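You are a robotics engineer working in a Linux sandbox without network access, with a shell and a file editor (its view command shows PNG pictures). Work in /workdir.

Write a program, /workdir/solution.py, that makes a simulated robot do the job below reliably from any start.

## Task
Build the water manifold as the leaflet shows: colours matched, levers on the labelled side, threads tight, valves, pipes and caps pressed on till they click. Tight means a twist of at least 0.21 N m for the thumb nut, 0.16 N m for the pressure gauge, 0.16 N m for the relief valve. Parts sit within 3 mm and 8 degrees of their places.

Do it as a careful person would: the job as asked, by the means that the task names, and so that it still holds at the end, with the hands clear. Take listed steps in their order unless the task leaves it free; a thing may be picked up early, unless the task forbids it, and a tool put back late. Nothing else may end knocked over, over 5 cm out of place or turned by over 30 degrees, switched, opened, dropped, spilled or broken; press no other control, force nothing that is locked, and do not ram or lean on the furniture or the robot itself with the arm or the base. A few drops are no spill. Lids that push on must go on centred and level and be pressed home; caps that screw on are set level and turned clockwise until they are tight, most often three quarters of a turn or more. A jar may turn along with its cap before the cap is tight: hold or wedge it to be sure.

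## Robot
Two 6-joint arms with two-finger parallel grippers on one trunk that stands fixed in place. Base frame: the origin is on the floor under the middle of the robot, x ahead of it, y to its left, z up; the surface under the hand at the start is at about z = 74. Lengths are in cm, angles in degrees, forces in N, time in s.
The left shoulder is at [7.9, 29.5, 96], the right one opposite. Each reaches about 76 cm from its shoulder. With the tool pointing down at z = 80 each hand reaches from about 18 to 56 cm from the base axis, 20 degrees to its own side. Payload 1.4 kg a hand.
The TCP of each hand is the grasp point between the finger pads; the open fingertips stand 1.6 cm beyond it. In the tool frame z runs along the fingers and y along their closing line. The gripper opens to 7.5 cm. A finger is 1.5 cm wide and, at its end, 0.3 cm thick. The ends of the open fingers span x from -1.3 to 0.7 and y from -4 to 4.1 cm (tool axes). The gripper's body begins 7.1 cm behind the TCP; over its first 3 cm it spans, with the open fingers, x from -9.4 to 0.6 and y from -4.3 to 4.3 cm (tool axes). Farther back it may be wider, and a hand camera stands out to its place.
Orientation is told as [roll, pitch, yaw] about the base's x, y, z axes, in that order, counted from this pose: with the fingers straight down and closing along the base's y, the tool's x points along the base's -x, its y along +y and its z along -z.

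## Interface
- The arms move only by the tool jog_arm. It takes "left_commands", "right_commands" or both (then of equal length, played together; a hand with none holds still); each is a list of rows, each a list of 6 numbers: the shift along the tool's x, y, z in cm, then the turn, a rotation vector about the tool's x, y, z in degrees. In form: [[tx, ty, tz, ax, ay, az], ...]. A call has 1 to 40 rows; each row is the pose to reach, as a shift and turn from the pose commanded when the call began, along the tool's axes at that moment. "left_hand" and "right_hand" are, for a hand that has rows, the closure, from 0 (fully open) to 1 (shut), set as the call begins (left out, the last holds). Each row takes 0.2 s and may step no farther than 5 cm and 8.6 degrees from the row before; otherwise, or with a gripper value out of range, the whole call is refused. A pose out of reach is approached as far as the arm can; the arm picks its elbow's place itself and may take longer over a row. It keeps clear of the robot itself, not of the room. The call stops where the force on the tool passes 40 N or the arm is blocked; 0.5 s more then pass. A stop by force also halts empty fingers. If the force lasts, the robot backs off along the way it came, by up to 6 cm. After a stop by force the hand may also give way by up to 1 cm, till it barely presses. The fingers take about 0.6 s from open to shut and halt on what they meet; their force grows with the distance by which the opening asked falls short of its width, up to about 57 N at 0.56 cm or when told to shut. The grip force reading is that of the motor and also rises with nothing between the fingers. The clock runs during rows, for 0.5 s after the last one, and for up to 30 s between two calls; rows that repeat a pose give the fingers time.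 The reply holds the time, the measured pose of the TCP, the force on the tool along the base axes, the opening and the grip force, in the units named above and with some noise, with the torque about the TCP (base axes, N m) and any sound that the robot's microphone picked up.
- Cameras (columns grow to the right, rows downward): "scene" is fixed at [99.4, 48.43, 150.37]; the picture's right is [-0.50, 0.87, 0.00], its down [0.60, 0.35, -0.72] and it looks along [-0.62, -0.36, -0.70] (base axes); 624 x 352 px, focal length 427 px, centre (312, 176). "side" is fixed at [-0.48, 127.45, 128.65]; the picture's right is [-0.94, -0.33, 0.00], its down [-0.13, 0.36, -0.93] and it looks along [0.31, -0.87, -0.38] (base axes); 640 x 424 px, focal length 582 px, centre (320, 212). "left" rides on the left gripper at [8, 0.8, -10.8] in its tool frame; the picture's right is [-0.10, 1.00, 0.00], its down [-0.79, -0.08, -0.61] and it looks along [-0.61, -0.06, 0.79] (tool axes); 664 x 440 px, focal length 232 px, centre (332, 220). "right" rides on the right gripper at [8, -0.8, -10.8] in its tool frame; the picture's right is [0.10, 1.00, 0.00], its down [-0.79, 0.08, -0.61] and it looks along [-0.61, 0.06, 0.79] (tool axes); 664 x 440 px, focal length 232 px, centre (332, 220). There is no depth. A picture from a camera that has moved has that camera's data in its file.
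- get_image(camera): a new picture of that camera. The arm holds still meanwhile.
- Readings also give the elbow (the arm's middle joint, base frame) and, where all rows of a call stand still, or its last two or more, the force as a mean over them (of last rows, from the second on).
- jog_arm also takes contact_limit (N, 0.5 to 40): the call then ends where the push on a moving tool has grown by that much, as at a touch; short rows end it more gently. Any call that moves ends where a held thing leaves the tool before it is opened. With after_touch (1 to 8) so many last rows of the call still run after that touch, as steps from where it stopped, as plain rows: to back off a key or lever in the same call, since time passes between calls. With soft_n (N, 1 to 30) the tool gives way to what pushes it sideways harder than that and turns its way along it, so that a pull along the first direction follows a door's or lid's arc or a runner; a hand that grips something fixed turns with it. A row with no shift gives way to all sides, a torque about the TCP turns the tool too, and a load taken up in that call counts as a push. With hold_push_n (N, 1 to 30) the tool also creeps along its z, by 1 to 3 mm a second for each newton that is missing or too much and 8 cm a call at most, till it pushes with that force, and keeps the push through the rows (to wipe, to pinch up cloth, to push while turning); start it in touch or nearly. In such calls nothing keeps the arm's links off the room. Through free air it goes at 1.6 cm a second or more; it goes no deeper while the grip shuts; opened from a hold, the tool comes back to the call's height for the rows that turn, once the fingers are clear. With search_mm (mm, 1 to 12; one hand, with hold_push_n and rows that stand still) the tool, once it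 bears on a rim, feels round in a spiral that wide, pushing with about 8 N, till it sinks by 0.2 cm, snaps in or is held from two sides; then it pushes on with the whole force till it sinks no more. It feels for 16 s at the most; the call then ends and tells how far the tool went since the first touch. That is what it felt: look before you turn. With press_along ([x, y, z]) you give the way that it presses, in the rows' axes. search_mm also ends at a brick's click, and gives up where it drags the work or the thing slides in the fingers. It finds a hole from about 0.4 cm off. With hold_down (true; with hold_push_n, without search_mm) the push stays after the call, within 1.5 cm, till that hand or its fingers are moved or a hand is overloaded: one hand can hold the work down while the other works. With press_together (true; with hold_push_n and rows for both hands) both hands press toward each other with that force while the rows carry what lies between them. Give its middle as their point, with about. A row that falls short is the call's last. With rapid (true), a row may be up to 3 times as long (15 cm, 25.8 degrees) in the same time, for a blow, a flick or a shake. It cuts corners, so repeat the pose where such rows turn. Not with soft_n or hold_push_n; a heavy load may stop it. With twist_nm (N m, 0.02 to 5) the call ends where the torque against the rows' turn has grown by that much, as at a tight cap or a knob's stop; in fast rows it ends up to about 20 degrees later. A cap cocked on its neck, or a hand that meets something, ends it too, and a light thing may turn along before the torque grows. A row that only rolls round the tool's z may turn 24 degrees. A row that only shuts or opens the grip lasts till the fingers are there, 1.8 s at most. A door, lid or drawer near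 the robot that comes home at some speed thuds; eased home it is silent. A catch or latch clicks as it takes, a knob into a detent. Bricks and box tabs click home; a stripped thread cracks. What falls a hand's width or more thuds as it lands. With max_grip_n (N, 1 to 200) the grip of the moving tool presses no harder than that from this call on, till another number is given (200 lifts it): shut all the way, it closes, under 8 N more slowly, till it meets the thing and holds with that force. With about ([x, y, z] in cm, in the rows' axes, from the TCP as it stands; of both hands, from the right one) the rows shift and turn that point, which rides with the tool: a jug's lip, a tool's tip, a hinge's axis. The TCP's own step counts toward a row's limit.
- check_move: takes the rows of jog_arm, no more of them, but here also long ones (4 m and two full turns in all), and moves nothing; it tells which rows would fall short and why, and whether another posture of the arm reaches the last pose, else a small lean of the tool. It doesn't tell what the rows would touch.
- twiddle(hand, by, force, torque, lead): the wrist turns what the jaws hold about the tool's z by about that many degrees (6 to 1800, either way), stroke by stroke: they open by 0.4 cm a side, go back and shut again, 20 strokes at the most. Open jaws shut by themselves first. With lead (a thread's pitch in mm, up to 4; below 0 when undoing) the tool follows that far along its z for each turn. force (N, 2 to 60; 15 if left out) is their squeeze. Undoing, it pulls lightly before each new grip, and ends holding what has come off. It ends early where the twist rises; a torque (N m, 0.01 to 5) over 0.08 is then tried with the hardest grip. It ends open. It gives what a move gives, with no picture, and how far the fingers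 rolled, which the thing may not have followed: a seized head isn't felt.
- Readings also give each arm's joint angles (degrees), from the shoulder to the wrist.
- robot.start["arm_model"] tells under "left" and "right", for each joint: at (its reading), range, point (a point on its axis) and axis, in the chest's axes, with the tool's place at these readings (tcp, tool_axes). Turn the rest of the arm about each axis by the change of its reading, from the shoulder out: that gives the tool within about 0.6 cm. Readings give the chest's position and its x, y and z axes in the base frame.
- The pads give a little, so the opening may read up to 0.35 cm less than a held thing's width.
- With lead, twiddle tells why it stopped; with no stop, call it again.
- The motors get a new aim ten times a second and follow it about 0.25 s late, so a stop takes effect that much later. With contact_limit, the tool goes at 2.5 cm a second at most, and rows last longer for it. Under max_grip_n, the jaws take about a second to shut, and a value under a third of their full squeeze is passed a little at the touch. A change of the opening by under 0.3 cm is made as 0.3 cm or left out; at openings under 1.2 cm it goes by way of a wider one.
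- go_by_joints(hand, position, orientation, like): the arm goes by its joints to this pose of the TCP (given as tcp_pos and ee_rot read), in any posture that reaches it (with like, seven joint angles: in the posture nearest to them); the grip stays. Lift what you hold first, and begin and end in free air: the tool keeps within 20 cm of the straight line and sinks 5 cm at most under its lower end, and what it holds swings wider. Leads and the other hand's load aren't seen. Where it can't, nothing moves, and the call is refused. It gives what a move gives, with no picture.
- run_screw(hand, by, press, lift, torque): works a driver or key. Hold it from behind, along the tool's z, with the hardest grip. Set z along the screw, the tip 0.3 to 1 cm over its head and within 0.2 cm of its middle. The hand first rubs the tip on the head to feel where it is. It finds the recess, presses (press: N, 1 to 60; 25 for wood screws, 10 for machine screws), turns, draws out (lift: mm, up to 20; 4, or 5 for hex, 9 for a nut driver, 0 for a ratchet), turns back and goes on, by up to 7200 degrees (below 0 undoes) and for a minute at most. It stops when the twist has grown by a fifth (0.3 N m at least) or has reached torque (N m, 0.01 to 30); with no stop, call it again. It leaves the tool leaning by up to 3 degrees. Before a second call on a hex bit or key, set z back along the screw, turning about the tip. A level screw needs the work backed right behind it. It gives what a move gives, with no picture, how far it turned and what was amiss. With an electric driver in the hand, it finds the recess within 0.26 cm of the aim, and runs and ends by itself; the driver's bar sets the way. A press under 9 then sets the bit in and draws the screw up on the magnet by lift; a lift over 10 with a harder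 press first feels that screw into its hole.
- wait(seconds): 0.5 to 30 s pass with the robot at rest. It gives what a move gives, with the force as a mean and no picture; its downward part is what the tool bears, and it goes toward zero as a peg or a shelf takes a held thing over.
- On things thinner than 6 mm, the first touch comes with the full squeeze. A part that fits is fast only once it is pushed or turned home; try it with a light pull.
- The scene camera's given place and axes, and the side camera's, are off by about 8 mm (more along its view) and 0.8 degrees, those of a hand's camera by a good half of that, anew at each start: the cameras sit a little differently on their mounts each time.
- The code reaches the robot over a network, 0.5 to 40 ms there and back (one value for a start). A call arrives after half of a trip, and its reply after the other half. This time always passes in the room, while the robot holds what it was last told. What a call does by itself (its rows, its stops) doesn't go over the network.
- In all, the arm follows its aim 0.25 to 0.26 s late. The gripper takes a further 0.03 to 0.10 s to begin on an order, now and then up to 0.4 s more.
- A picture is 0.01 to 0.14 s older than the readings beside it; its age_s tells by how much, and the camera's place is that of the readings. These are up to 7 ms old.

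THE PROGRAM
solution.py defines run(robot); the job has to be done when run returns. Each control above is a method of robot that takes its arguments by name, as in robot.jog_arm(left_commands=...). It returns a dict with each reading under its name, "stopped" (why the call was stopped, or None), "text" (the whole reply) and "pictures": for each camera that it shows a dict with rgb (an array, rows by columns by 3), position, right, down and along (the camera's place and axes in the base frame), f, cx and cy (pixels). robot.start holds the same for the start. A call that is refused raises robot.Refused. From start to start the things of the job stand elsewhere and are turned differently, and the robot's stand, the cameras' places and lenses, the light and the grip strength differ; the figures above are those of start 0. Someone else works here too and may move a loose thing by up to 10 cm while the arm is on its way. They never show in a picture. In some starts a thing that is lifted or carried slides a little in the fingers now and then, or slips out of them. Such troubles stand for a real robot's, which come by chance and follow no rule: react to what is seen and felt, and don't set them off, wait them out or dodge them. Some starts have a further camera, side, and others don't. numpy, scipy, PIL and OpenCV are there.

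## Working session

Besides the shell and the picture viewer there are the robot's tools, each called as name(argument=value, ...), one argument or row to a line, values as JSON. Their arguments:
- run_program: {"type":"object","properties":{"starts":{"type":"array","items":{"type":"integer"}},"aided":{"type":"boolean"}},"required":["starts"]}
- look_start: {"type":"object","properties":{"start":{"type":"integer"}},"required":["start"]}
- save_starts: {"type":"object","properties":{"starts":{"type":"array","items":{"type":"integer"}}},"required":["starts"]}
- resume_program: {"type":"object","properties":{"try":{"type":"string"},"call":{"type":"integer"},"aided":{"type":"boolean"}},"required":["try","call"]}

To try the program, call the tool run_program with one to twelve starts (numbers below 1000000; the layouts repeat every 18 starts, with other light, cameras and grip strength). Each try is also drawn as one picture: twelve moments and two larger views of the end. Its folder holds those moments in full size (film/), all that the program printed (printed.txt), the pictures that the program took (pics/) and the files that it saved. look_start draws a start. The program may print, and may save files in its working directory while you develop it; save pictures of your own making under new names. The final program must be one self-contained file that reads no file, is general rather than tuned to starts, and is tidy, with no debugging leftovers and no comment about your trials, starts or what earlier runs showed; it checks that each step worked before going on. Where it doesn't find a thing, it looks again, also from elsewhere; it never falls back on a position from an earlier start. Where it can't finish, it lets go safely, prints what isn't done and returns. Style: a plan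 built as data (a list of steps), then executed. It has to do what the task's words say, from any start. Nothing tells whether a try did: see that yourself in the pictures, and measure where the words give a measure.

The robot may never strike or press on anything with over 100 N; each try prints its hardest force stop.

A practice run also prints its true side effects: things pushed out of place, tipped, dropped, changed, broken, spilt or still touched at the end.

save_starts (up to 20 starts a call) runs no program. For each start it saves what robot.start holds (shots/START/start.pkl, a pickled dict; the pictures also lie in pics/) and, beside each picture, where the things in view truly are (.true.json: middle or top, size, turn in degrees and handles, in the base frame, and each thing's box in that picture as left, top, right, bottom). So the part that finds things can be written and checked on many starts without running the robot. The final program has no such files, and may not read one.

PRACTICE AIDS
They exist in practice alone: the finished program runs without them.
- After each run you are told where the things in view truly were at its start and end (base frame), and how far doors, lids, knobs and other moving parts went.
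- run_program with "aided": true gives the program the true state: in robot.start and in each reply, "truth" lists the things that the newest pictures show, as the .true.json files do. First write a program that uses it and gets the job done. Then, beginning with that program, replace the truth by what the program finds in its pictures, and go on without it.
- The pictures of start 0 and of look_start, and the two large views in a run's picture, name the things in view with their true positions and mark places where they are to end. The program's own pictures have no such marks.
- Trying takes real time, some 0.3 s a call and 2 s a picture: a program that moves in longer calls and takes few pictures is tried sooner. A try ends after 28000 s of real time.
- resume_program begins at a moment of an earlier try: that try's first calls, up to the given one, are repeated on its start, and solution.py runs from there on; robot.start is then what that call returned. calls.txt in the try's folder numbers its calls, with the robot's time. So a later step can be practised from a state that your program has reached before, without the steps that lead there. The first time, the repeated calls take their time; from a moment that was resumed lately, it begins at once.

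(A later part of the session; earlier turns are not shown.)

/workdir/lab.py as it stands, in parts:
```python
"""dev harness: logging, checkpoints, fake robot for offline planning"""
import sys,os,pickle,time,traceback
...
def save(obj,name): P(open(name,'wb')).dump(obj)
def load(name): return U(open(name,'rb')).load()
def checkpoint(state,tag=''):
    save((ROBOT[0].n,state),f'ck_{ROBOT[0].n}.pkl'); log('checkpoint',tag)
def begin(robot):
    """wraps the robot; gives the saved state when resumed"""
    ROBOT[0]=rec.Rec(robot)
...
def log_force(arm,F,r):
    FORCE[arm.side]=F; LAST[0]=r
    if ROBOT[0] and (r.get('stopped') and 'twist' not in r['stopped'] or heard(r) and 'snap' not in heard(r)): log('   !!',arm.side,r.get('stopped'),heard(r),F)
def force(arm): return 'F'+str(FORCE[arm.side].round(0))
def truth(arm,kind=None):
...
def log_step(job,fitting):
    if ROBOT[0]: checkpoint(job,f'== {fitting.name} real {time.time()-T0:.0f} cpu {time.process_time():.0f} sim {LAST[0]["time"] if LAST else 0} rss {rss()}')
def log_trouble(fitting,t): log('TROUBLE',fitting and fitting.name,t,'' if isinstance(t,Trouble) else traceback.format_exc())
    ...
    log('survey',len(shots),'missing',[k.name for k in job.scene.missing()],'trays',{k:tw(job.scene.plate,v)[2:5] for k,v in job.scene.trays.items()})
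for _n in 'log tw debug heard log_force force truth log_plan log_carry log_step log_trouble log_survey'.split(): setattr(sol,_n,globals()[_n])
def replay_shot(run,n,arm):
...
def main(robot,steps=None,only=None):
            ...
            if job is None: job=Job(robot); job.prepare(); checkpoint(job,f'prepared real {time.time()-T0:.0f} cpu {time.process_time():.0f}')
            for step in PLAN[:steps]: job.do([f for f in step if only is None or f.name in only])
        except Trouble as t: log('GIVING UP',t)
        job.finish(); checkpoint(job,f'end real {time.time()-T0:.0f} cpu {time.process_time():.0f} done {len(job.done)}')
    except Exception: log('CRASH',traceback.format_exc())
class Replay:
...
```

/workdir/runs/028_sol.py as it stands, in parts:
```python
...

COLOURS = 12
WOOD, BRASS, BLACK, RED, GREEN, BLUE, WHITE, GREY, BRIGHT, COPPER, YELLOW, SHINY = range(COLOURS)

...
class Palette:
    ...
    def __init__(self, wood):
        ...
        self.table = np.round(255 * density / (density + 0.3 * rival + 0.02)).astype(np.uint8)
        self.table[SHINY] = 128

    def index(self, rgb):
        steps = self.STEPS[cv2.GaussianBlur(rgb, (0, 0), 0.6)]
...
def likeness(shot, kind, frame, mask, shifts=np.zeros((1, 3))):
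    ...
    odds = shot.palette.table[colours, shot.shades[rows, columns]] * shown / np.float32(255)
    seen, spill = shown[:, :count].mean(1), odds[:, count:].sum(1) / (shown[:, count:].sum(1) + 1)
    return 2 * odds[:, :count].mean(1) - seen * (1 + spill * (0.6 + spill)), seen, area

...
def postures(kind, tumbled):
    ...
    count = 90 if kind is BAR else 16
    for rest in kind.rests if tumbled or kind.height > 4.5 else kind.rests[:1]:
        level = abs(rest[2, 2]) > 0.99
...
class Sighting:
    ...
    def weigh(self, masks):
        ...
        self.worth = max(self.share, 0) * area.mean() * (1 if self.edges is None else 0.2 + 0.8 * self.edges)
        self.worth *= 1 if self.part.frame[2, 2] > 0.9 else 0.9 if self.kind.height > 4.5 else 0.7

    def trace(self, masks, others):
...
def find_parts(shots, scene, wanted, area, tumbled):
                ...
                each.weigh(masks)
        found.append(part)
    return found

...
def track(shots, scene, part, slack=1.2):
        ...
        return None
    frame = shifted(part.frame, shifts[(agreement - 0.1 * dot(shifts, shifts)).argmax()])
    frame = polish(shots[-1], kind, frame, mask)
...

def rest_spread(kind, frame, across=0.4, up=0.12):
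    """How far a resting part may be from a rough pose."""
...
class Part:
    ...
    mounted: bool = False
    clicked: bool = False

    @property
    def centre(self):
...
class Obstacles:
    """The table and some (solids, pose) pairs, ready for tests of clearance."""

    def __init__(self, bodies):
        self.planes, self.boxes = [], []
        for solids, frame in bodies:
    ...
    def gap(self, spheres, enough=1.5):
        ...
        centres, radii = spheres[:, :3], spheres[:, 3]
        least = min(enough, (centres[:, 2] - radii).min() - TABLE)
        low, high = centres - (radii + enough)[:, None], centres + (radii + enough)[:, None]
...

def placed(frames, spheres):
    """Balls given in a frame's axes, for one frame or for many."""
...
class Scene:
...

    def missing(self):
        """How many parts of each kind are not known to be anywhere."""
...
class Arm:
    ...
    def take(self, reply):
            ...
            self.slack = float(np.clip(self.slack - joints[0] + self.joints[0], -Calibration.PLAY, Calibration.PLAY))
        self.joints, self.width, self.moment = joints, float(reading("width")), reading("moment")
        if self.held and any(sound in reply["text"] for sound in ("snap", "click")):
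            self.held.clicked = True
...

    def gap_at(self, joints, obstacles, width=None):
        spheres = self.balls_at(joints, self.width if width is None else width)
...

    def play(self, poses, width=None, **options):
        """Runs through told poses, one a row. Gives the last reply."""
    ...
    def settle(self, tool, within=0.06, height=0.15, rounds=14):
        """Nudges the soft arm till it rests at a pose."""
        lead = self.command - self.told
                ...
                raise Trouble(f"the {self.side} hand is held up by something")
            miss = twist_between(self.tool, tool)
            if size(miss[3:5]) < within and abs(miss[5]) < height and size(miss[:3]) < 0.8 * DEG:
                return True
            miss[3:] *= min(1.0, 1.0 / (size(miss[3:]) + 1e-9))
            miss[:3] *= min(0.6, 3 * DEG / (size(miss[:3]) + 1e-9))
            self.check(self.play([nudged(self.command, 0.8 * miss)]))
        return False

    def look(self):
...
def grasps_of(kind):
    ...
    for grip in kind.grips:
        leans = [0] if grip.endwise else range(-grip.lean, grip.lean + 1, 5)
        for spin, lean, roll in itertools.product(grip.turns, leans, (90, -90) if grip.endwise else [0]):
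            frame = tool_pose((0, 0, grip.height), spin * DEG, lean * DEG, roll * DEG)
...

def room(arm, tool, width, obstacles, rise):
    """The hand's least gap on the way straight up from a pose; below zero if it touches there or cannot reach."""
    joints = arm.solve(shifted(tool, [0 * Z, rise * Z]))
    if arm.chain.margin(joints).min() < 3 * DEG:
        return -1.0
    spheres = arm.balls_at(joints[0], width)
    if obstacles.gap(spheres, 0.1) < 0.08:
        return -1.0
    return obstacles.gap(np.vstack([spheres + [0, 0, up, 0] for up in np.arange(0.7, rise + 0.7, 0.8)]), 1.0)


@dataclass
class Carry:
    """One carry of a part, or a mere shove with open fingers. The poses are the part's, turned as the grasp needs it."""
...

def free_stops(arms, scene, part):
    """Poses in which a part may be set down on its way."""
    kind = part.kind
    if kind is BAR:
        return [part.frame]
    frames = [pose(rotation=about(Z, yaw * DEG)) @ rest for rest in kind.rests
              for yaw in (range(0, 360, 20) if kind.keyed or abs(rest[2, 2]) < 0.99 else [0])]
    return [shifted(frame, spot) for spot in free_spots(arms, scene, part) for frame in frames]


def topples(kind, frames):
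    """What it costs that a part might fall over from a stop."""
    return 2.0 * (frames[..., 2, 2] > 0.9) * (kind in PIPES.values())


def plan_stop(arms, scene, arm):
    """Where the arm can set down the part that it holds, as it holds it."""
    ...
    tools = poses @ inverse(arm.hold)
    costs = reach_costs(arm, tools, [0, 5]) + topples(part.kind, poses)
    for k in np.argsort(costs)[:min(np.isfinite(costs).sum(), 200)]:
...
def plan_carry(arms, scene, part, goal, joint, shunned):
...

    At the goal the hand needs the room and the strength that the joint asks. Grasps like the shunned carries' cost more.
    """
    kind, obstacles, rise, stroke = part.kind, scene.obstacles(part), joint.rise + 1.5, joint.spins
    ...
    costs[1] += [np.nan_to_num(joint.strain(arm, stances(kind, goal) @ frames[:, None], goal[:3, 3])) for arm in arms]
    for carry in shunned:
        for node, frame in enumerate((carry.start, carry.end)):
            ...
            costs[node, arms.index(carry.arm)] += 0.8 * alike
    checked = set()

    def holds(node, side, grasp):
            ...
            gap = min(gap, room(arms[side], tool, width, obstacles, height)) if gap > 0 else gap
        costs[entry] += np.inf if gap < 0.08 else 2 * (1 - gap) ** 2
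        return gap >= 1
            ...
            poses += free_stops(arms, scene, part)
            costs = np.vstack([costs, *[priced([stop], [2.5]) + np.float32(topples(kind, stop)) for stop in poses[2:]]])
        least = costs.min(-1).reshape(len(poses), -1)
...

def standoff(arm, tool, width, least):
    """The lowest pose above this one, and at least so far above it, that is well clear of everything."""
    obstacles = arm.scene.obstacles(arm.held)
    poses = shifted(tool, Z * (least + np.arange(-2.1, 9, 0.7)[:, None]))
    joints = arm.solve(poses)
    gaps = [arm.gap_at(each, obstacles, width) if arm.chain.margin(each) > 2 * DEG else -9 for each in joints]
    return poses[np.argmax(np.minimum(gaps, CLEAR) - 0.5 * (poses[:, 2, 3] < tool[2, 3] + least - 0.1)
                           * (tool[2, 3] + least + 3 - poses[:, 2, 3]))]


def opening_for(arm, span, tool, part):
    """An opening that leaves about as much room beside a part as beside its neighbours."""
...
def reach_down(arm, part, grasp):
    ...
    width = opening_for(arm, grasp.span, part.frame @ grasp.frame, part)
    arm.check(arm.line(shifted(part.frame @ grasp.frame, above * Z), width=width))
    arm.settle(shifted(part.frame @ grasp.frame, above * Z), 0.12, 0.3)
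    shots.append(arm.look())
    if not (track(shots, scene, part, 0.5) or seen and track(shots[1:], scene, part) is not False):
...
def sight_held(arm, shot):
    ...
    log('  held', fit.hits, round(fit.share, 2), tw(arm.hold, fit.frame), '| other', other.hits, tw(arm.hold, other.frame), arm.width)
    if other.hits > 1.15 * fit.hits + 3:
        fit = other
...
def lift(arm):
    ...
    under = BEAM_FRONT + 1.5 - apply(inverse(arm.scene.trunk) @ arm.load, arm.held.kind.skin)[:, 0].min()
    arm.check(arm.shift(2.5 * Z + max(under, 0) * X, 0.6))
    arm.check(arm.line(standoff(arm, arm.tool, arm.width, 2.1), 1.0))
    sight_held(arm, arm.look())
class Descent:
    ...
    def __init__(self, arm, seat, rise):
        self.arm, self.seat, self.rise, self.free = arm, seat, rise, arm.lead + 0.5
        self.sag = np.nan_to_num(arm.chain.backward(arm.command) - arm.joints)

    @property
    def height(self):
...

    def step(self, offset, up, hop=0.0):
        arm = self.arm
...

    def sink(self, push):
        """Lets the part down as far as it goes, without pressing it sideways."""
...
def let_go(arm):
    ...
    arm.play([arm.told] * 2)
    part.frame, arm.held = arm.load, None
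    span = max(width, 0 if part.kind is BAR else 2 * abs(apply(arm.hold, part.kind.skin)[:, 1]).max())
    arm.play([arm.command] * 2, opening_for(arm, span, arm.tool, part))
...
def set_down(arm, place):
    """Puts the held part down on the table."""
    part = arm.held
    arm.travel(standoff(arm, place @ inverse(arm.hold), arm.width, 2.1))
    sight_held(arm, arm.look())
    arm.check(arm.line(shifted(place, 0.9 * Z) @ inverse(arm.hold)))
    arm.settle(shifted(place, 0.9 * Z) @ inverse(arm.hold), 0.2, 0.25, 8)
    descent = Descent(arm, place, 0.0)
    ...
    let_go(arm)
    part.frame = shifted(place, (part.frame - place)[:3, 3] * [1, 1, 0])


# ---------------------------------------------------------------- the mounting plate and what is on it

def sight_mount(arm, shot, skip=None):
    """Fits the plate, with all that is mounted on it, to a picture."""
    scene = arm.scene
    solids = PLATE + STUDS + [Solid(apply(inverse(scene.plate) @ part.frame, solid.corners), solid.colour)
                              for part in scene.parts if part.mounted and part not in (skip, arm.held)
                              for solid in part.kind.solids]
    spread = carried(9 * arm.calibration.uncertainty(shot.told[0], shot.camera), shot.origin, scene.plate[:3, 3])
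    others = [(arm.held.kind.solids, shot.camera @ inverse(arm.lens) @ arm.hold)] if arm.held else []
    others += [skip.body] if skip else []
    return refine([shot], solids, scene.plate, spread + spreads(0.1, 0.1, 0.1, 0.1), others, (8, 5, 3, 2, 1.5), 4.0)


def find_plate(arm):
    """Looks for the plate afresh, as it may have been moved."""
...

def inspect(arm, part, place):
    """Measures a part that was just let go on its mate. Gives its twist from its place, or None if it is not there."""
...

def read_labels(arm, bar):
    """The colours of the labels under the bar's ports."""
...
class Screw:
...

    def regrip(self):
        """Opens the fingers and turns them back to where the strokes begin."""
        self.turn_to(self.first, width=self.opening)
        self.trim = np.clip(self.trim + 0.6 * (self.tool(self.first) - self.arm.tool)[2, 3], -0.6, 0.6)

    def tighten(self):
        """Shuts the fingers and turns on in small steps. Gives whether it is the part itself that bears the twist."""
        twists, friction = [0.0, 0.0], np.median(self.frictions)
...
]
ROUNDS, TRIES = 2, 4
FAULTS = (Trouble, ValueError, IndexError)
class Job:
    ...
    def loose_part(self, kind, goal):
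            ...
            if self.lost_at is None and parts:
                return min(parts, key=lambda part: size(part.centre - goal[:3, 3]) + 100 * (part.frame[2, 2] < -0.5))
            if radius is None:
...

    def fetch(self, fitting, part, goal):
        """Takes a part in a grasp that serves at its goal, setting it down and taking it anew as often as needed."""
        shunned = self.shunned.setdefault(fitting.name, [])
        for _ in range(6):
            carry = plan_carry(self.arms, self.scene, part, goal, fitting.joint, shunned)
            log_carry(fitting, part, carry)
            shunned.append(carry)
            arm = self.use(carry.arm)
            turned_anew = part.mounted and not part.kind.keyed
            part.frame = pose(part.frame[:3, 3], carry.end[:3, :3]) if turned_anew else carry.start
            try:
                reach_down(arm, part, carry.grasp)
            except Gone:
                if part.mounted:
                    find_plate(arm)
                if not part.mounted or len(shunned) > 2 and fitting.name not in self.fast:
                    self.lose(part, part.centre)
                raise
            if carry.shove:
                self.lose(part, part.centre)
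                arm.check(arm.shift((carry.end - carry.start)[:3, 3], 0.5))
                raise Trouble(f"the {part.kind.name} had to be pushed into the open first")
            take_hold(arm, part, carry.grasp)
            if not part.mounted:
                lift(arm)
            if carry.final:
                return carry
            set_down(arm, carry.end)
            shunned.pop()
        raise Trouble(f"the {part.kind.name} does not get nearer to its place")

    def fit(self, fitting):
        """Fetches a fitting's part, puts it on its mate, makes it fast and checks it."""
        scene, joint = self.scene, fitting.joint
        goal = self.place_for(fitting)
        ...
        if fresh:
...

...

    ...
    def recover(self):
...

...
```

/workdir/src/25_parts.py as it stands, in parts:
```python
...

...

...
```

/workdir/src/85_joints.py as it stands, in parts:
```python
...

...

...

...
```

```bash
cd /workdir && cat ed.py && ./py - <<'E'
from ed import *
# ---- solids / parts
sub('20','''COLOURS = 12
WOOD, BRASS, BLACK, RED, GREEN, BLUE, WHITE, GREY, BRIGHT, COPPER, YELLOW, SHINY = range(COLOURS)''','''COLOURS = 13
WOOD, BRASS, BLACK, RED, GREEN, BLUE, WHITE, GREY, BRIGHT, COPPER, YELLOW, SHINY, POLISHED = range(COLOURS)''')
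sub('25','''    Turns are directions of the closing line in degrees, and the offset moves the place along it.
''','''    Turns are directions of the closing line in degrees, and the offset moves the place along it.
    Leans are the least and the greatest angle, in degrees, by which the fingers may point away from the part's foot.
''')
sub('25','    lean: int = 110\n','    leans: tuple = (0, 140)\n')
between('25','        corners = np.vstack([solid.corners for solid in self.solids])','    def face(','''        self.corners = np.vstack([solid.corners for solid in self.solids])
        self.height = self.corners[:, 2].max()
        self.middle, self.squat = Z * self.height / 2, self.height < 4.5
        self.reach = np.linalg.norm(self.corners - self.middle, axis=1).max()
        self.skin = np.vstack([solid.skin(max(0.6, self.reach / 20)) for solid in self.solids])
        self.rests = [self.resting(*angles) for angles in [(0, 0), *self.rests]]
        self.faces = {}

    def resting(self, tilt, spin=0):
        """The pose in which the part, tilted by so many degrees, touches the floor with its middle over the origin."""
        rotation = about(Y, tilt * DEG) @ about(Z, spin * DEG)
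        return pose(-turned(rotation, self.middle) * [1, 1, 0] - Z * (self.corners @ rotation[2]).min(), rotation)

''')
sub('25','''            self.faces[key] = (np.vstack([points[inner], points[ring]]), np.r_[colour[inner], colour[nearest[ring]]],
                               inner.sum(), inner.sum() * cell ** 2)''','''            colours = np.r_[np.where(colour == BRASS, POLISHED, colour)[inner], colour[nearest[ring]]]
            self.faces[key] = np.vstack([points[inner], points[ring]]), colours, inner.sum(), inner.sum() * cell ** 2''')
sub('25','lean=30)','leans=(0, 30))')
sub('25','[Grip(1.2, 2.72, 0.45, lean=40)], [(180, 0)])','[Grip(1.2, 2.72, 0.45, leans=(0, 125)), Grip(0.68, 2.72, 0.35, leans=(130, 180))],\n           [(180, 0), (90, 0), (46, 0)])')
sub('25','sides=6)], [Grip(3.4, 4.55, 0.9)], [(180, 0), (60, 0)])','sides=6)],\n    [Grip(3.4, 4.55, 0.9, leans=(0, 115)), Grip(2.95, 4.55, 0.6, leans=(120, 180))], [(180, 0), (90, 0), (63, 0)])')
sub('25','''[Grip(1.1, 2.66, 0.65)],
           [(90, 0), (180, 0)])''','''
           [Grip(1.1, 2.66, 0.65, leans=(0, 180))], [(90, 0), (180, 0)])''')
sub('25','(2.0, 2.2))], \n','(2.0, 2.2))],\n')
sub('25','''[Grip(6.25, 1.8, 0.5, bulge=0.25), Grip(3.2, 1.55, 0.45, cost=0.6), Grip(3.45, 6.9, 0.45, cost=2.5, endwise=True)],
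    [(88, 30)])
    for name, colour in LABELLED.items()}''','''[Grip(6.25, 1.8, 0.5, leans=(0, 110), bulge=0.25), Grip(3.2, 1.55, 0.45, cost=0.6),
     Grip(3.45, 6.9, 0.45, cost=2.5, endwise=True)], [(88, 30)])
    for name, colour in LABELLED.items()}
LEVERS = {kind: Kind("lever", [Solid(kind.solids[0].corners, SHINY), kind.solids[1]]) for kind in VALVES.values()}''')
between('25','PEG_ROWS =','BEAM_FRONT','''PEG_ROWS = {1: [(8.0, 2.83, 1.4, 1.7), (8.0, 8.5, 1.4, 1.7), (-0.9, 6.0, 0.85, 1.6), (-8.5, 6.0, 0.85, 1.6)],
            -1: [(8.5, 2.8, 1.15, 2.2), (8.5, 8.4, 1.15, 2.2), (-8.0, 5.1, 1.25, 1.3)]}
PEGS = {side: [lathe(WOOD, (width, 0), (width, height), sides=10, at=pose((x, y * k, 0)))
               for x, y, width, height in rows for k in (1, -1)] for side, rows in PEG_ROWS.items()}
''')
sub('25','LEAFLET_WIDTH, LEAFLET_HEIGHT,','''# The room round its own body that the robot keeps the hands out of, as the motors tell their poses.
KEPT_OUT = [box(BLACK, (-8, BEAM_FRONT + 0.6), (-43.5, 43.5), (78, 86.5)),
            *[lathe(BLACK, (13, 85), (13, 104), sides=16, at=pose((6, y, 0))) for y in (30, -30)]]
LEAFLET_WIDTH, LEAFLET_HEIGHT,''')
# ---- vision
sub('30','''        self.table[SHINY] = 128
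''','''        self.table[SHINY] = 128
        self.table[POLISHED] = np.maximum(self.table[BRASS], self.table[[BLACK, BRIGHT]].max(0) // 2)
''')
# ---- detect
sub('35','kind.rests if tumbled or kind.height > 4.5 else kind.rests[:1]','kind.rests[:1] if kind.squat and not tumbled else kind.rests')
sub('35','''        self.worth *= 1 if self.part.frame[2, 2] > 0.9 else 0.9 if self.kind.height > 4.5 else 0.7
''','''        self.worth *= 1 if self.part.frame[2, 2] > 0.9 else 0.9
''')
between('35','    frame = shifted(part.frame, shifts[(agreement - 0.1','def rest_spread','''    found = polish(shots[-1], kind, shifted(part.frame, shifts[(agreement - 0.1 * dot(shifts, shifts)).argmax()]), mask)
    for frame in (found, part.frame):
        fit = refine(shots, kind.solids, frame, rest_spread(kind, frame, up=0.3), others, (5, 3, 2, 1.5))
        agreement, seen, _ = likeness(shots[-1], kind, fit.frame, mask)
        log('  track', kind.name, (agreement[0] / max(seen[0], 0.5)).round(2), round(fit.share, 2), fit.hits, tw(part.frame, fit.frame)) if size(part.centre - shots[-1].origin) < 23 and slack != 1.0 else 0
        if fit.share > (0.35 if agreement[0] > 0.2 * seen[0] else 0.6):
            part.frame = fit.frame
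            return True
    return False


def second_thought(shot, scene, part):
    """Gives a part another colour or turns it round if a close picture fits that better. Tells if it did."""
    kind, frame = part.kind, part.frame
    if kind.squat:
        return False
    family = next((list(kinds.values()) for kinds in (VALVES, PIPES) if kind in kinds.values()), [kind])
    if abs(frame[2, 2]) < 0.5:
        frames = [frame, frame @ swing(about(X, math.pi), kind.middle) if kind.keyed
                  else swing(about(Z, math.pi), part.centre) @ frame]
    else:
        frames = frame @ SPINS if kind.keyed else [frame]
    mask = clear_view(shot, scene, part)
    rivals = [(other, each if kind.keyed else polish(shot, other, each, mask)) for other in family for each in frames]
    scores = np.array([likeness(shot, other, each, mask)[0][0] + likeness(shot, LEVERS.get(other, other), each, mask)[0][0]
                       for other, each in rivals]) / 2
    log('  rivals', scores.reshape(len(family), -1).max(1), scores.reshape(len(family), -1)[family.index(kind)][:4]) if len(scores) > 1 else 0
    if scores.max() < max(scores[family.index(kind) * len(frames)] + 0.1, 0.3):
        return False
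    part.kind, part.frame = rivals[scores.argmax()]
    return True


''')
sub('25','''        if key not in self.faces:''','''        if key not in self.faces:''')
# ---- scene
sub('45','    clicked: bool = False\n','    clicked: bool = False\n    unsure: bool = False\n')
sub('45','''    """The table and some (solids, pose) pairs, ready for tests of clearance."""

    def __init__(self, bodies):
        self.planes, self.boxes = [], []''','''    """A floor and some (solids, pose) pairs, ready for tests of clearance."""

    def __init__(self, bodies, floor=TABLE):
        self.planes, self.boxes, self.floor = [], [], floor''')
sub('45','.min() - TABLE)','.min() - self.floor)')
sub('45','def placed(frames','OWN_BODY = Obstacles([(KEPT_OUT, np.eye(4))], floor=0.0)\n\n\ndef placed(frames')
sub('45','    def missing(self):','''    def way_up(self, tool):
        """The way, 1 cm high, on which the fingers leave a pose and come to it. It slants near the robot's beam."""
        out = self.trunk[:3, 0] - tool[:3, 1] * (tool[:3, 1] @ self.trunk[:3, 0])
        return Z + out * [0.6, 0.6, 0] * (apply(inverse(self.trunk), tool[:3, 3])[0] < BEAM_FRONT + 3.5)

    def missing(self):''')
# ---- motion
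sub('50','''        self.joints, self.width, self.moment = joints, float(reading("width")), reading("moment")
''','''        self.joints, self.width = joints, float(reading("width"))
        self.force, self.moment = reading("ft_force"), reading("moment")
''')
between('50','    def gap_at(','    def play(','''    def own_gap(self, joints, width):
        """How far the hand stays from where the robot would stop it for its own body's sake."""
        return OWN_BODY.gap(placed(self.chain.forward(joints)[0], hand_balls(width)))

    def gap_at(self, joints, obstacles, width=None):
        width = self.width if width is None else width
        spheres = self.balls_at(joints, width)
        if self.held:
            spheres = np.vstack([spheres, placed(self.tool_at(joints) @ self.hold, balls(self.held.kind.skin, 0))])
        return min(obstacles.gap(spheres), 2 * self.own_gap(joints, width))

''')
between('50','        """Nudges the soft arm till it rests at a pose."""','            miss = twist_between(self.tool, tool)','''        """Nudges the soft arm till it rests at a pose, but does not lean on what may hold it up."""
        lead = self.command - self.told
        for _ in range(rounds):
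            if size((self.command - self.told - lead)[:3, 3]) > 2.5 or self.force[2] > 17:
                log('  held up', self.force, (self.command - self.told - lead)[:3, 3])
                self.play(self.path(self.told, 1.0))
                return
''')
sub('50','''0.8 * DEG:
                return True''','''0.8 * DEG:
                return''')
sub('50','''0.8 * miss)]))
        return False
''','''0.8 * miss)]))
''')
E
grep -n "def face" -A3 src/25_parts.py | head -5
```

```text
def sub(f,a,b,n=1):
    import glob
    f=glob.glob('/workdir/src/'+f+'*')[0]; s=open(f).read(); assert a in s,(f,a); open(f,'w').write(s.replace(a,b,n))
def between(f,a,b,new):
    import glob
    f=glob.glob('/workdir/src/'+f+'*')[0]; s=open(f).read(); i=s.index(a); j=s.index(b,i+1) if b else len(s); open(f,'w').write(s[:i]+new+s[j:])
46:    def face(self, direction):
47-        """Points that stand for the part as seen along a direction, with their colours, and points just around it."""
48-        key = tuple(np.round(direction * 8).astype(int))
49-        if key not in self.faces:
```

```bash
cd /workdir && ./py - <<'E'
from ed import *
sub('35','''    seen, spill = shown[:, :count].mean(1), odds[:, count:].sum(1) / (shown[:, count:].sum(1) + 1)
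    return 2 * odds[:, :count].mean(1) - seen * (1 + spill * (0.6 + spill)), seen, area''','''    seen, spill = shown[:, :count].sum(1) / max(count, 1), odds[:, count:].sum(1) / (shown[:, count:].sum(1) + 1)
    return 2 * odds[:, :count].sum(1) / max(count, 1) - seen * (1 + spill * (0.6 + spill)), seen, area''')
sub('35','''        self.worth *= 1 if self.part.frame[2, 2] > 0.9 else 0.9
''','''        self.worth *= 1 if self.part.frame[2, 2] > 0.9 else 0.9
        if self.kind.squat:
            centres = np.array([apply(frame, self.kind.middle)[:2] for frame in self.frames.values()])
            distance = np.mean([size(shot.origin - self.part.centre) for shot in self.frames])
            self.worth /= 1 + centres.var(0).sum() / (0.025 * distance) ** 2
''')
sub('35','''        found.append(part)
''','''        part.unsure = tumbled and part.kind.squat
        found.append(part)
''')
# ---- plan
sub('70','''        leans = [0] if grip.endwise else range(-grip.lean, grip.lean + 1, 5)
''','''        leans = [0] if grip.endwise else [lean for lean in range(-175, 181, 5)
                                          if grip.leans[0] <= abs(lean) <= grip.leans[1]]
''')
between('70','def room(','@dataclass\nclass Carry','''def room(arm, tool, width, obstacles, rise):
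    """The hand's least gap on its way up from a pose; below zero if it touches there or cannot reach."""
    up = arm.scene.way_up(tool)
    joints = arm.solve(shifted(tool, [0 * up, rise / 2 * up, rise * up]))
    if arm.chain.margin(joints).min() < 3 * DEG:
        return -1.0
    spheres = arm.balls_at(joints[0], width)
    if obstacles.gap(spheres, 0.1) < 0.08 or arm.own_gap(joints, width) < 0.1:
        return -1.0
    return obstacles.gap(np.vstack([spheres + [*height * up, 0] for height in np.arange(0.7, rise + 0.7, 0.8)]), 1.0)


''')
between('70','def free_stops(','def topples','''def free_stops(arms, scene, part):
    """Poses in which a part may be set down on its way.

    The table leaves the hand too little room for a quarter turn, so a squat part may be left to tip the last bit itself.
    """
    kind, obstacles = part.kind, scene.obstacles(part)
    if kind is BAR:
        frames = [scene.plate @ pose(-back * X) for back in (7.5, 10, 13, 16)]
        return [frame for frame in frames if obstacles.gap(placed(frame, balls(kind.skin + 0.5 * Z, 0))) > 0.4]
    rests = kind.rests + [kind.resting(tilt) for tilt in (10, 100) if kind.squat and part.frame[2, 2] < 0.5]
    frames = [pose(rotation=about(Z, yaw * DEG)) @ rest for rest in rests
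              for yaw in (range(0, 360, 20) if kind.keyed or abs(rest[2, 2]) < 0.99 else [0])]
    return [shifted(frame, spot) for spot in free_spots(arms, scene, part) for frame in frames]


''')
between('70','def topples','def plan_stop','''def unsteady(kind, frames):
    """Whether a part that is let go in these poses may tip or roll."""
    return kind.squat & (abs(frames[..., 2, 2]) < 0.99) | (kind in PIPES.values()) & (frames[..., 2, 2] > 0.9)


''')
sub('70','+ topples(part.kind, poses)','+ 2.0 * unsteady(part.kind, poses)')
sub('70','''            costs = np.vstack([costs, *[priced([stop], [2.5]) + np.float32(topples(kind, stop)) for stop in poses[2:]]])''',
'''            costs = np.vstack([costs, *[priced([stop], [2.5]) + np.float32(2 * unsteady(kind, stop)) for stop in poses[2:]]])''')
between('70','    for carry in shunned:','    checked = set()','''    for arm, node, tool in shunned:
        alike = np.einsum("...ij,ij", (stances(kind, poses[node]) @ frames[:, None])[..., :3, :3], tool[:3, :3]) > 2.8
        costs[node] += 0.8 * alike * (node == 0)
        costs[node, arms.index(arm)] += 0.8 * alike
''')
sub('70','''    At the goal the hand needs the room and the strength that the joint asks. Grasps like the shunned carries' cost more.
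''','''    At the goal the hand needs the room and the strength that the joint asks. The shunned poses of the tool, each with
    its arm and with 0 for the start or 1 for the goal, are those that have failed; poses like them cost more.
''')
sub('70','np.inf if gap < 0.08 else 2 * (1 - gap) ** 2','np.inf if gap < 0.08 else (1 - gap) ** 2 + 6 * math.exp(-gap / 0.2) * (gap < 1)')
# ---- skills
between('80','def standoff(','def opening_for','''def standoff(arm, tool, width, least):
    """The lowest pose above this one, and at least so far above it, that is well clear of everything."""
    obstacles, heights = arm.scene.obstacles(arm.held), least + np.arange(-2.1, 9, 0.7)
    poses = shifted(tool, arm.scene.way_up(tool) * heights[:, None])
    gaps = [arm.gap_at(each, obstacles, width) if arm.chain.margin(each) > 2 * DEG else -9 for each in arm.solve(poses)]
    return poses[np.argmax(np.minimum(gaps, CLEAR) - 0.5 * (heights < least - 0.1) * (least + 3 - heights))]


''')
sub('80','''    arm.check(arm.line(shifted(part.frame @ grasp.frame, above * Z), width=width))
    arm.settle(shifted(part.frame @ grasp.frame, above * Z), 0.12, 0.3)
''','''    hover = shifted(part.frame @ grasp.frame, above * scene.way_up(part.frame @ grasp.frame))
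    arm.check(arm.line(hover, width=width))
    arm.settle(hover, 0.12, 0.3)
''')
sub('80','''    if other.hits > 1.15 * fit.hits + 3:''','''    if other.hits > 1.3 * fit.hits + 5 and other.share > 0.5:''')
sub('80','''    arm.check(arm.shift(2.5 * Z + max(under, 0) * X, 0.6))
''','''    up = 2.5 * arm.scene.way_up(arm.tool)
    arm.check(arm.shift(up + max(under - up[0], 0) * X, 0.6))
''')
between('80','    def step(self, offset','    def sink(','''    def step(self, offset, up, hop=()):
        """Moves towards an offset from the seat's axis and up by so much, by way of the heights of a hop."""
        arm = self.arm
        miss = twist_between(arm.load, shifted(self.seat, offset))
        aim = shifted(arm.command, [*np.clip(0.8 * miss[3:5], -0.25, 0.25), up])
        arm.check(arm.play([shifted(aim, height * Z) for height in (*hop, 0)]))
        log('    step', offset[:2], tw(self.seat, arm.load), 'push', round(self.push, 2), force(arm), truth(arm))

    def feel_in(self, entry, hop, push=0.7):
        """Sets the part down at place after place along a spiral till it sinks in. Gives whether it did."""
        for angle in np.sqrt(4 * math.pi * np.r_[0, 0, 0, np.arange(46)]):
            if self.height < self.rise - entry or self.aside > 0.7:
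                break
            self.felt_about = angle > 0
            offset = 0.085 * angle / (2 * math.pi) * np.array([math.cos(angle), math.sin(angle), 0])
            self.step(offset, max(self.push - push, -0.4), hop if angle else ())
        return self.height < self.rise - entry

    def is_in(self):
        """Whether the part stands upright in its mate, and has not tipped in the fingers or slid down beside it."""
        if self.felt_about:
            sight_held(self.arm, self.arm.look())
        log('    is in?', tw(self.seat, self.arm.load))
        return self.aside < 0.6 and self.height > -0.5 and self.arm.load[2, 2] > math.cos(9 * DEG)

''')
sub('80','''        self.sag = np.nan_to_num(arm.chain.backward(arm.command) - arm.joints)

''','''        self.sag, self.felt_about = np.nan_to_num(arm.chain.backward(arm.command) - arm.joints), False

''')
sub('80','''    @property
    def push(self):''','''    @property
    def aside(self):
        return size((self.arm.load - self.seat)[:2, 3])

    @property
    def push(self):''')
sub('80','''    part.frame, arm.held = arm.load, None
''','''    part.frame, arm.held = part.frame if arm.emptied else arm.load, None
''')
sub('80','''    part.frame = shifted(place, (part.frame - place)[:3, 3] * [1, 1, 0])
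''','''    part.frame = shifted(place, (part.frame - place)[:3, 3] * [1, 1, 0])
    part.unsure = bool(part.kind.squat and unsteady(part.kind, place))


def examine(arm, part):
    """Looks at a part that may have tumbled from three sides, to tell which way up it lies."""
    scene = arm.scene
    outward = unit((part.centre - apply(arm.calibration.foot, arm.chain.points[0])) * [1, 1, 0])
    shots = [arm.look_at(part.centre, 17, unit(about(Z, aside * DEG) @ outward - Z)) for aside in (-80, 0, 80)]
    scene.forget(part)
    found = find_parts(shots, scene, {part.kind: 1}, part.centre + lattice(2.0, 1), tumbled=True)
    for shot in shots: debug(shot, [each.body for each in found], part.centre, 'examine', 3)
    if not found:
        raise Gone(f"the {part.kind.name} is not where it was")
    part.frame, part.unsure = found[0].frame, False
    log('  examined', part.kind.name, part.centre, 'tilt', round(np.degrees(np.arccos(part.frame[2, 2].clip(-1, 1)))), true_part(part))
    scene.parts.append(part)
''')
between('80','def inspect(','def read_labels','''def looks_right(miss):
    return size(miss[3:]) < 0.33 and size(miss[:2]) < 7 * DEG and abs(miss[2]) < 6 * DEG


def inspect(arm, part, place, fast):
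    """Measures a part that was just let go on its mate. Gives its twist from its place, or None if it is not there.

    It takes a second look, from another side, where the first one is poor or goes against what was felt.
    """
    scene, kind, miss = arm.scene, part.kind, None
    for again in (False, True):
        shot = arm.look_at(part.centre, 16, unit(np.array([0.7, 0, -1]))) if again else arm.look()
        mount = sight_mount(arm, shot, part)
        shot.camera = scene.plate @ inverse(mount.frame) @ shot.camera
        seat = scene.plate @ place
        spread = spreads(0.3, 0.3, 0.1, 0.3) if kind is BAR else spreads(2, 6 if kind.keyed else 0.01, 0.06, 0.3)
        mask = clear_view(shot, scene, part)
        fits = [refine([shot], kind.solids, turn_lever(shot, kind, shifted(seat, up * Z), mask), spread,
                       scene.bodies(part), (4, 2.5, 1.5)) for up in (0, 0.5, 1.0)]
        fit = max(fits, key=lambda each: each.hits * (1.15 if fast and each is fits[0] else 1))
        log('  inspect', [each.hits for each in fits], fit.total, tw(seat, fit.frame), 'mount', mount.hits, mount.total, truth(arm, kind))
        debug(shot, [(kind.solids, fit.frame)], part.centre, 'inspect')
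        if fit.hits > 12 and fit.share > 0.4:
            part.frame, miss = fit.frame, twist_between(seat, fit.frame)
            if looks_right(miss) or not fast:
                break
    return miss


''')
# ---- joints
sub('85','''    spins = 0
    felt = False
''','''    spins, felt, hop = 0, False, (0.6,)
''')
sub('85','''    spins = 3
    felt = True
''','''    spins, felt = 3, True
''')
sub('85','''    """A part that is pressed on till it clicks."""
    felt = True
''','''    """A part that is pressed on till it clicks. It is lifted clear between the places that it feels at."""
    felt, hop = True, (1.5, 1.5)
''')
sub('85','''        screw, stops = Screw(arm, self, descent.height), 0
''','''        screw, stops = Screw(arm, self, descent.height), 0
        if descent.height < 0.3:
            screw.regrip()
            if screw.tighten():
                return True
''')
sub('85','''        log('  screw from',''','''        arm.line(self.home)
        log('  screw from',''')
sub('85','obstacles.gap(arm.balls_at(each, opening), 0.3) > 0.2\n','obstacles.gap(arm.balls_at(each, opening), 0.4) > 0.3\n                         and arm.own_gap(each, opening) > 0.1 ')
sub('85','''        self.turn_to(self.first, width=self.opening)
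''','''        if self.turn_to(self.first, width=self.opening, twist_nm=0.4)["stopped"] and self.angle < self.last - 40 * DEG:
            log('    regrip stopped', round(self.angle / DEG), self.arm.moment)
            self.first = self.angle + 8 * DEG
        if self.angle != self.first:
            self.turn_to(self.first)
''')
# ---- job
between('90','    def fetch(','    def judge(','''    def fetch(self, fitting, part, goal):
        """Takes a part in a grasp that serves at its goal, setting it down and taking it anew as often as needed."""
        shunned = self.shunned.setdefault(fitting.name, [])
        for _ in range(7):
            try:
                if part.unsure:
                    examine(self.use(self.nearer_arm(part.centre)), part)
                carry = plan_carry(self.arms, self.scene, part, goal, fitting.joint, shunned)
                log_carry(fitting, part, carry)
                arm = self.use(carry.arm)
                turned_anew = part.mounted and not part.kind.keyed
                part.frame = pose(part.frame[:3, 3], carry.end[:3, :3]) if turned_anew else carry.start
                shunned.append((arm, 0, part.frame @ carry.grasp.frame))
                reach_down(arm, part, carry.grasp)
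            except Gone:
                if part.mounted:
                    find_plate(arm)
                if not part.mounted or len(shunned) > 2 and fitting.name not in self.fast:
                    self.lose(part, part.centre)
                raise
            if carry.shove:
                self.lose(part, part.centre)
                arm.check(arm.shift((carry.end - carry.start)[:3, 3], 0.5))
                raise Trouble(f"the {part.kind.name} had to be pushed into the open first")
            take_hold(arm, part, carry.grasp)
            shunned.pop()
            if not part.mounted:
                lift(arm)
                debug_drop(arm)
            if carry.final:
                shunned.append((arm, 1, carry.end @ carry.grasp.frame))
                return carry
            set_down(arm, carry.end)
        raise Trouble(f"the {part.kind.name} does not get nearer to its place")

    def fit(self, fitting):
        """Fetches a fitting's part, puts it on its mate, makes it fast and checks it."""
        scene, joint = self.scene, fitting.joint
        goal = self.place_for(fitting)
        part = self.parts.get(fitting.name) or self.loose_part(self.kind_for(fitting), scene.plate @ goal)
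        carry = self.fetch(fitting, part, scene.plate @ goal)
        arm, place, fresh = carry.arm, inverse(scene.plate) @ carry.end, not part.mounted
        if fresh:
            part.clicked = False
            descent = self.enter(arm, place, joint)
            part.frame, part.mounted, self.parts[fitting.name] = arm.load, True, part
        else:
            arm.line(pose(arm.load[:3, 3], carry.end[:3, :3]) @ inverse(arm.hold), twist_nm=0.4)
            descent = Descent(arm, pose([*arm.load[:2, 3], carry.end[2, 3]], carry.end[:3, :3]), joint.rise)
            descent.sink(0.8)
        fast = joint.fasten(arm, descent, fresh)
        let_go(arm)
        self.judge(fitting, part, place, fast, inspect(arm, part, place, fast))

''')
sub('90','''        looks_right = miss is None or size(miss[3:]) < 0.33 and size(miss[:2]) < 7 * DEG and abs(miss[2]) < 6 * DEG
        if not (fast and (looks_right or fitting.name in self.fast) or looks_right and not fitting.joint.felt):''','''        right = miss is None or looks_right(miss)
        if not (fast and (right or fitting.name in self.fast) or right and not fitting.joint.felt):''')
sub('90','''            if descent.feel_in(joint.entry):
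                return descent
            arm.check(arm.shift(3 * Z, 1.0))
''','''            if descent.feel_in(joint.entry, joint.hop):
                descent.sink(0.8)
                if descent.is_in():
                    return descent
            arm.check(arm.shift(Z * (joint.rise + 3 - descent.height), 1.0))
''')
sub('85','''        descent.sink(0.8)
        if fresh and leaning''','''        if fresh and leaning''')
sub('85','''        descent.sink(0.8)
        part, press''','''        part, press''')
sub('90','''                arm.shift(3 * Z, 1.0)
                set_down(arm, plan_stop(self.arms, self.scene, arm))
''','''                part = arm.held
                arm.shift(3 * self.scene.way_up(arm.tool), 1.0)
                set_down(arm, plan_stop(self.arms, self.scene, arm))
                part.unsure |= self.tumbled and part.kind.squat
''')
sub('90','''                arm.shift(5 * Z, 1.0)''','''                arm.shift(5 * self.scene.way_up(arm.tool), 1.0)''')
sub('90','ROUNDS, TRIES = 2, 4','ROUNDS, TRIES = 3, 4')
sub('90','size(part.centre - goal[:3, 3]) + 100 * (part.frame[2, 2] < -0.5))','size(part.centre - goal[:3, 3]))')
E
./build.sh; grep -n "own_gap(each" -B2 -A2 src/85_joints.py; cat tmp/smoke.py | head -30; cat rec.py
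```

```text
71-        joints = arm.solve(shifted(self.tool(angles), -self.height * Z))
72-        free = np.array([arm.chain.margin(each) > 2 * DEG and obstacles.gap(arm.balls_at(each, opening), 0.4) > 0.3
73:                         and arm.own_gap(each, opening) > 0.1                          for each in joints])
74-        runs, middle = ndimage.label(free)[0], abs(angles - 20 * DEG).argmin()
75-        if not free[middle]:
import sys; sys.path.insert(0,'/workdir/tmp')
from p4 import *
import dev,rec
lab._LOG[0]=open('/workdir/tmp/smoke.txt','w')
run='runs/026_start36'; job=first(run); sc=job.scene
PIC={c:dict(p,rgb=dev.rgb(p)) for m,c,p,l in dev.shots(run) if m in range(20,70)}
class Stub:
    class Refused(Exception): pass
    n=0; t=0
    def __init__(s): s.T={a.side:a.told.copy() for a in job.arms}; s.C=dict(s.T); s.w={'left':7.5,'right':7.5}; s.grip=2; s.floor=None; s.strokes=0; s.m=0
    def reply(s,stopped=None,text=''):
        r={'stopped':stopped,'text':text,'time':s.t}; s.n+=1
        for a in job.arms:
            T=s.T[a.side]; j=a.chain.backward(T)/DEG
            r.update({a.side+'_tcp_pos':T[:3,3],a.side+'_ee_rot':Rotation.from_matrix(T[:3,:3]@TOOL_DOWN.T).as_euler('xyz',degrees=True),a.side+'_joint angles':np.r_[j[:2],0,j[2:]],a.side+'_width':s.w[a.side],a.side+'_moment':[0,0,s.m],a.side+'_ft_force':[0,0,0]})
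        return r
    def wait(s,seconds): s.t+=seconds; return s.reply()
    def get_image(s,camera):
        a=[a for a in job.arms if a.side==camera][0]; C=s.T[camera]@a.told_lens
        return {'pictures':{camera:dict(PIC[camera],position=C[:3,3],right=C[:3,0],down=C[:3,1],along=C[:3,2])}}
    def jog_arm(s,**k):
        side='left' if 'left_commands' in k else 'right'; rows=np.array(k[side+'_commands']); prev=np.eye(4); assert np.isfinite(rows).all() and 0<len(rows)<=40
        for r in rows:
            P=pose(r[:3],turn(r[3:]*DEG)); d=twist_between(prev,P); prev=P
            if size(d[3:])>5 or size(d[:3])>8.6*DEG: print('REFUSE',d); traceback.print_stack(limit=5)
        s.C[side]=s.C[side]@P; s.T[side]=s.C[side].copy(); s.t+=.2*len(rows)+.5; stopped=None; text=''
        if side+'_hand' in k: s.w[side]=max(7.5*(1-k[side+'_hand']),s.grip if k[side+'_hand']==1 else 0)
        a=[a for a in job.arms if a.side==side][0]
        if s.floor is not None and a.held:
            z=(a.tool_at(a.chain.backward(s.T[side]))@a.hold)[2,3]
"""Recording wrapper used while developing."""
import pickle, numpy as np
class Rec:
    def __init__(s, robot):
        s.r=robot; s.Refused=robot.Refused; s.start=robot.start; s.f=open('log.pkl','wb'); s.n=0
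        s.dump('start',{},robot.start)
    def dump(s,name,kw,r):
        r=dict(r)
        r['pictures']={c:{k:v for k,v in p.items() if k!='rgb'} for c,p in r.get('pictures',{}).items()}
        pickle.dump((s.n,name,kw,r),s.f); s.f.flush()
    def __getattr__(s,name):
        fn=getattr(s.r,name)
        def call(**kw):
            s.n+=1
            try: r=fn(**kw)
            except s.Refused as e:
                pickle.dump((s.n,name,kw,{'refused':str(e),'pictures':{}}),s.f); raise
            s.dump(name,kw,r); return r
        return call
def load(d):
    out=[]
    with open(d+'/log.pkl','rb') as f:
        while True:
            try: out.append(pickle.load(f))
            except EOFError: return out
```

```bash
cd /workdir && ./py - <<'E'
from ed import *
sub('85','> 0.1                          for each in joints])','> 0.1 for each in joints])')
sub('85','        if descent.height < 0.3:\n','        if not fresh:\n')
between('85','    def regrip(','        self.trim = np.clip','''    def regrip(self):
        """Opens the fingers and turns them back to where the strokes begin; that is sooner once they meet something."""
        if self.turn_to(self.first, width=self.opening, twist_nm=0.4 + max(self.arm.moment[2], 0))["stopped"]:
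            log('    regrip stopped', round(self.angle / DEG), self.arm.moment)
            self.first = np.clip(self.angle + 8 * DEG, self.first, self.last - 35 * DEG)
            self.turn_to(self.first, width=self.opening)
''')
sub('80','        if self.felt_about:\n','        if self.felt_about and not self.arm.held.kind.squat:\n')
s=open('lab.py').read()
s=s.replace("for _n in 'log tw","""def true_part(part):
    c=[t for t in LAST[0].get('truth') or [] if t['name']==part.kind.name]
    if not c: return ''
    t=min(c,key=lambda t:size(np.array(t['centre'])-part.centre)); return f"TRUE {t['centre']} tilt {t['tilt']}"
DROP=[0]; RNG=np.random.default_rng(os.getpid())
def debug_drop(arm):
    if not DROP[0]: return
    DROP[0]-=1; tool=shifted(arm.tool,Z*RNG.uniform(1,5))
    for a in RNG.permutation([-75,-60,-45,-30,45,60]):
        t=tool@pose(rotation=about(Y,a*DEG)); t=shifted(t,Z*(3 if abs(a)>50 else 1)); j=arm.solve(t)
        if arm.chain.margin(j)>3*DEG and arm.gap_at(j,arm.scene.obstacles(arm.held))>1: arm.travel(t); break
    log(' DROP',arm.held.kind.name,arm.load[:3,3],'tilt',round(np.degrees(np.arccos(arm.load[2,2].clip(-1,1)))))
    arm.play([arm.command]*2,arm.width+1.5); arm.check(arm.play([arm.command]*3,0.0))
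class TimeUp(BaseException): pass
CAP_S=[3000]
for _n in 'true_part debug_drop log tw""")
s=s.replace("    FORCE[arm.side]=F; LAST[0]=r\n","    FORCE[arm.side]=F; LAST[0]=r\n    if r.get('time',0)>CAP_S[0]: raise TimeUp()\n")
s=s.replace("            for step in PLAN[:steps]:","""            if os.getcwd().split('start')[-1] in open('/workdir/drops.txt').read().split():
                CAP_S[0]=2400; job.labels=list(LABELLED); steps=0
                for k,kind in enumerate([NUT,CAP,GAUGE,NUT,CAP,SPACER,CAP,VALVES['red'],PIPES['blue'],CAP]):
                    DROP[0]=1; f=Fitting(f'drop {k} {kind.name}',kind,'plate',0,PLATE_TOP,Loose(1.0,0.6))
                    for _ in range(5):
                        try:
                            log_step(job,f); spot=free_spots(job.arms,job.scene,Part(kind,np.eye(4)))[k%4]; goal=pose(spot)
                            p=job.loose_part(kind,pose(job.scene.plate[:3,3]+40*X) if DROP[0] else goal) 
                            if not DROP[0]: p=min([q for q in job.scene.parts if q.kind is kind],key=lambda q:q.frame[2,2]-2*q.unsure)
                            c=job.fetch(f,p,goal); set_down(c.arm,c.end); c.arm.look(); log(' PUT',true_part(p)); break
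                        except FAULTS as t: log_trouble(f,t); job.tidy_up()
            for step in PLAN[:steps]:""")
s=s.replace("    except Exception: log('CRASH'","    except TimeUp: log('TIME UP')\n    except Exception: log('CRASH'")
s=s.replace("    if ROBOT[0]: checkpoint(job,f'== {fitting.name} real {time.time()-T0:.0f} cpu {time.process_time():.0f} sim {LAST[0][\"time\"] if LAST else 0} rss {rss()}')","    if ROBOT[0]: checkpoint(job,f'== {fitting.name} sim {LAST[0][\"time\"] if LAST else 0}')")
s=s.replace("f'end real {time.time()-T0:.0f} cpu {time.process_time():.0f} done","f'END real {time.time()-T0:.0f} cpu {time.process_time():.0f} sim {LAST[0][\"time\"]} rss {rss()} done")
s=s.replace("def load(name): return U(open(name,'rb')).load()","""def load(name):
    r=U(open(name,'rb')).load()
    if isinstance(r,tuple) and hasattr(r[1],'scene'):
        for k,v in r[1].shunned.items(): v[:]=[x for x in v if isinstance(x,tuple)]
    return r""")
open('lab.py','w').write(s); open('drops.txt','w').write('54 58 65\n')
E
./build.sh; cat > tmp/tk.py <<'E'
import sys; sys.path.insert(0,'tmp')
from gap import *
import dev,re
for run in sorted(glob.glob('runs/028_start*')):
    txt=open(run+'/dbg.txt').read().split('\n'); seen=0
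    for i,l in enumerate(txt):
        m=re.match(r'\[(\d+)\] TROUBLE .* the (.*) (is not where it was|looks different)',l)
        if not m or 'gauge' in l: continue
        n=int(m[1]); c=[x for x in txt[:i] if ' carry ' in x][-1]; 
        if 'stop' in [x for x in txt[:i] if ' carry ' in x or 'checkpoint' in x][-2]: continue
        side=re.search(r' ([lr]) w',c)[1]; job=at(run,n-1); arm=job.arms[side=='r']; arm.held=None
        P=np.array(re.search(r'\[([^\]]*)\]',c[6:])[1].split(),float); p=min(job.scene.parts,key=lambda p:size(p.centre-P))
        if size(p.centre-P)>1: continue
        lab._LOG[0]=open('/dev/null','w'); sh,T=replay_shot(run,[x[0] for x in dev.shots(run) if x[0]<=n][-1],arm); lab._LOG[0]=sys.stdout
        T=[t for t in T or [] if t['name']==p.kind.name]; d=min([size(np.array(t['centre'])-p.centre) for t in T] or [-1])
        print(run[-2:],n,m[3][:9],c.split('w')[-1][:10],'true off %.1f'%d,end=' '); r=track([sh],job.scene,p); print('   ->',r,r and second_thought(sh,job.scene,p))
E
./py tmp/tk.py 2>&1 | tr '\n' ' ' | sed 's/\(True\|False\|None\) \([0-9][0-9] \)/\1\n\2/g; s/\[0\]//g; s/  */ /g; s/track [a-z ]*/T /g' | cut -c1-220
```

```text
43 264 is not wh 2.72 5>5 true off 1.0 Traceback (most recent call last): File "/workdir/tmp/tk.py", line 16, in <module> print(run[-2:],n,m[3][:9],c.split('w')[-1][:10],'true off %.1f'%d,end=' '); r=track([sh],job.scene
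```

```bash
cd /workdir && (timeout 560 ./py tmp/p2.py '028_start4[2-6]' > tmp/p2a.txt 2>&1 &  timeout 560 ./py tmp/p2.py '028_start4[7-9]' '028_start5*' > tmp/p2b.txt 2>&1; wait); cat tmp/p2a.txt tmp/p2b.txt | grep -E "start|FAIL|LOOP|SHOVE|hops|Error|bar|relief" | grep -v "plan failed" | cut -c1-150
```

```text
028_start42 [45.58 12.79] []
   relief valve ly[ 46. -27.] r w5.58 16>6 stop[32. -2.] | l w2.75 -44>40 stop[35. 30.]u | l w2.75 -20>-20 2
   hops 29 cpu 24 rss 129
028_start43 [50.17 13.98] []
   hops 30 cpu 31 rss 129
028_start44 [40.73 -1.18] []
   hops 25 cpu 24 rss 129
028_start45 [35.41 -5.62] []
   relief valve ly[ 18. -32.] r w5.58 31>31 SHOVE stop[ 17. -31.] | r w5.58 31>31 SHOVE stop[ 16. -35.] | r w5.58 31>31 SHOVE stop[ 17. -31.] | r w5.5
   hops 29 cpu 38 rss 129
028_start46 [35.28 -6.37] []
   relief valve ly[ 47. -45.] r w2.75 -6>-6 stop[ 25. -13.] | r w2.75 34>-50 stop[24.  3.]u | r w2.75 0>0 3
   hops 30 cpu 40 rss 129
028_start47 [50.01  3.22] []
   relief valve ly[ 33. -36.] r w2.75 34>-50 stop[31.  9.]u | r w2.75 -20>-20 1
   pipe 1 ly[ 60. -35.] FAIL 2
   pipe 1 ly[ 60. -35.] FAIL 1
   hops 27 cpu 28 rss 129
028_start48 [40.57 10.54] []
   relief valve ly[ 30. -22.] r w2.75 6>6 stop[32.  2.] | r w2.75 -39>45 stop[ 30. -24.]u | r w2.75 -15>-15 2
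   hops 27 cpu 23 rss 129
028_start49 [44.2  -0.49] []
   relief valve ly[ 38. -40.] r w2.75 -1>-1 stop[ 30. -12.] | l w2.75 -44>40 stop[29.  5.]u | r w2.75 -10>-10 2
   hops 30 cpu 31 rss 129
028_start50 [46.2   4.41] []
   relief valve ly[ 30. -36.] r w2.75 24>-60 stop[ 38. -29.]u | r w2.75 -15>-15 1
   hops 26 cpu 22 rss 129
028_start51 [45.93 -0.2 ] []
   bar up[30. -1.] r w5.97 0>0 stop[32. -1.]u | r w5.97 -15>-15 0
   relief valve ly[ 29. -40.] r w5.58 16>6 stop[27. -4.] | r w2.75 34>-50 stop[34. -1.]u | r w2.75 -10>-10 2
   pipe 1 ly[ 57. -37.] FAIL 2
   pipe 1 ly[ 57. -37.] FAIL 2
   hops 30 cpu 36 rss 129
```

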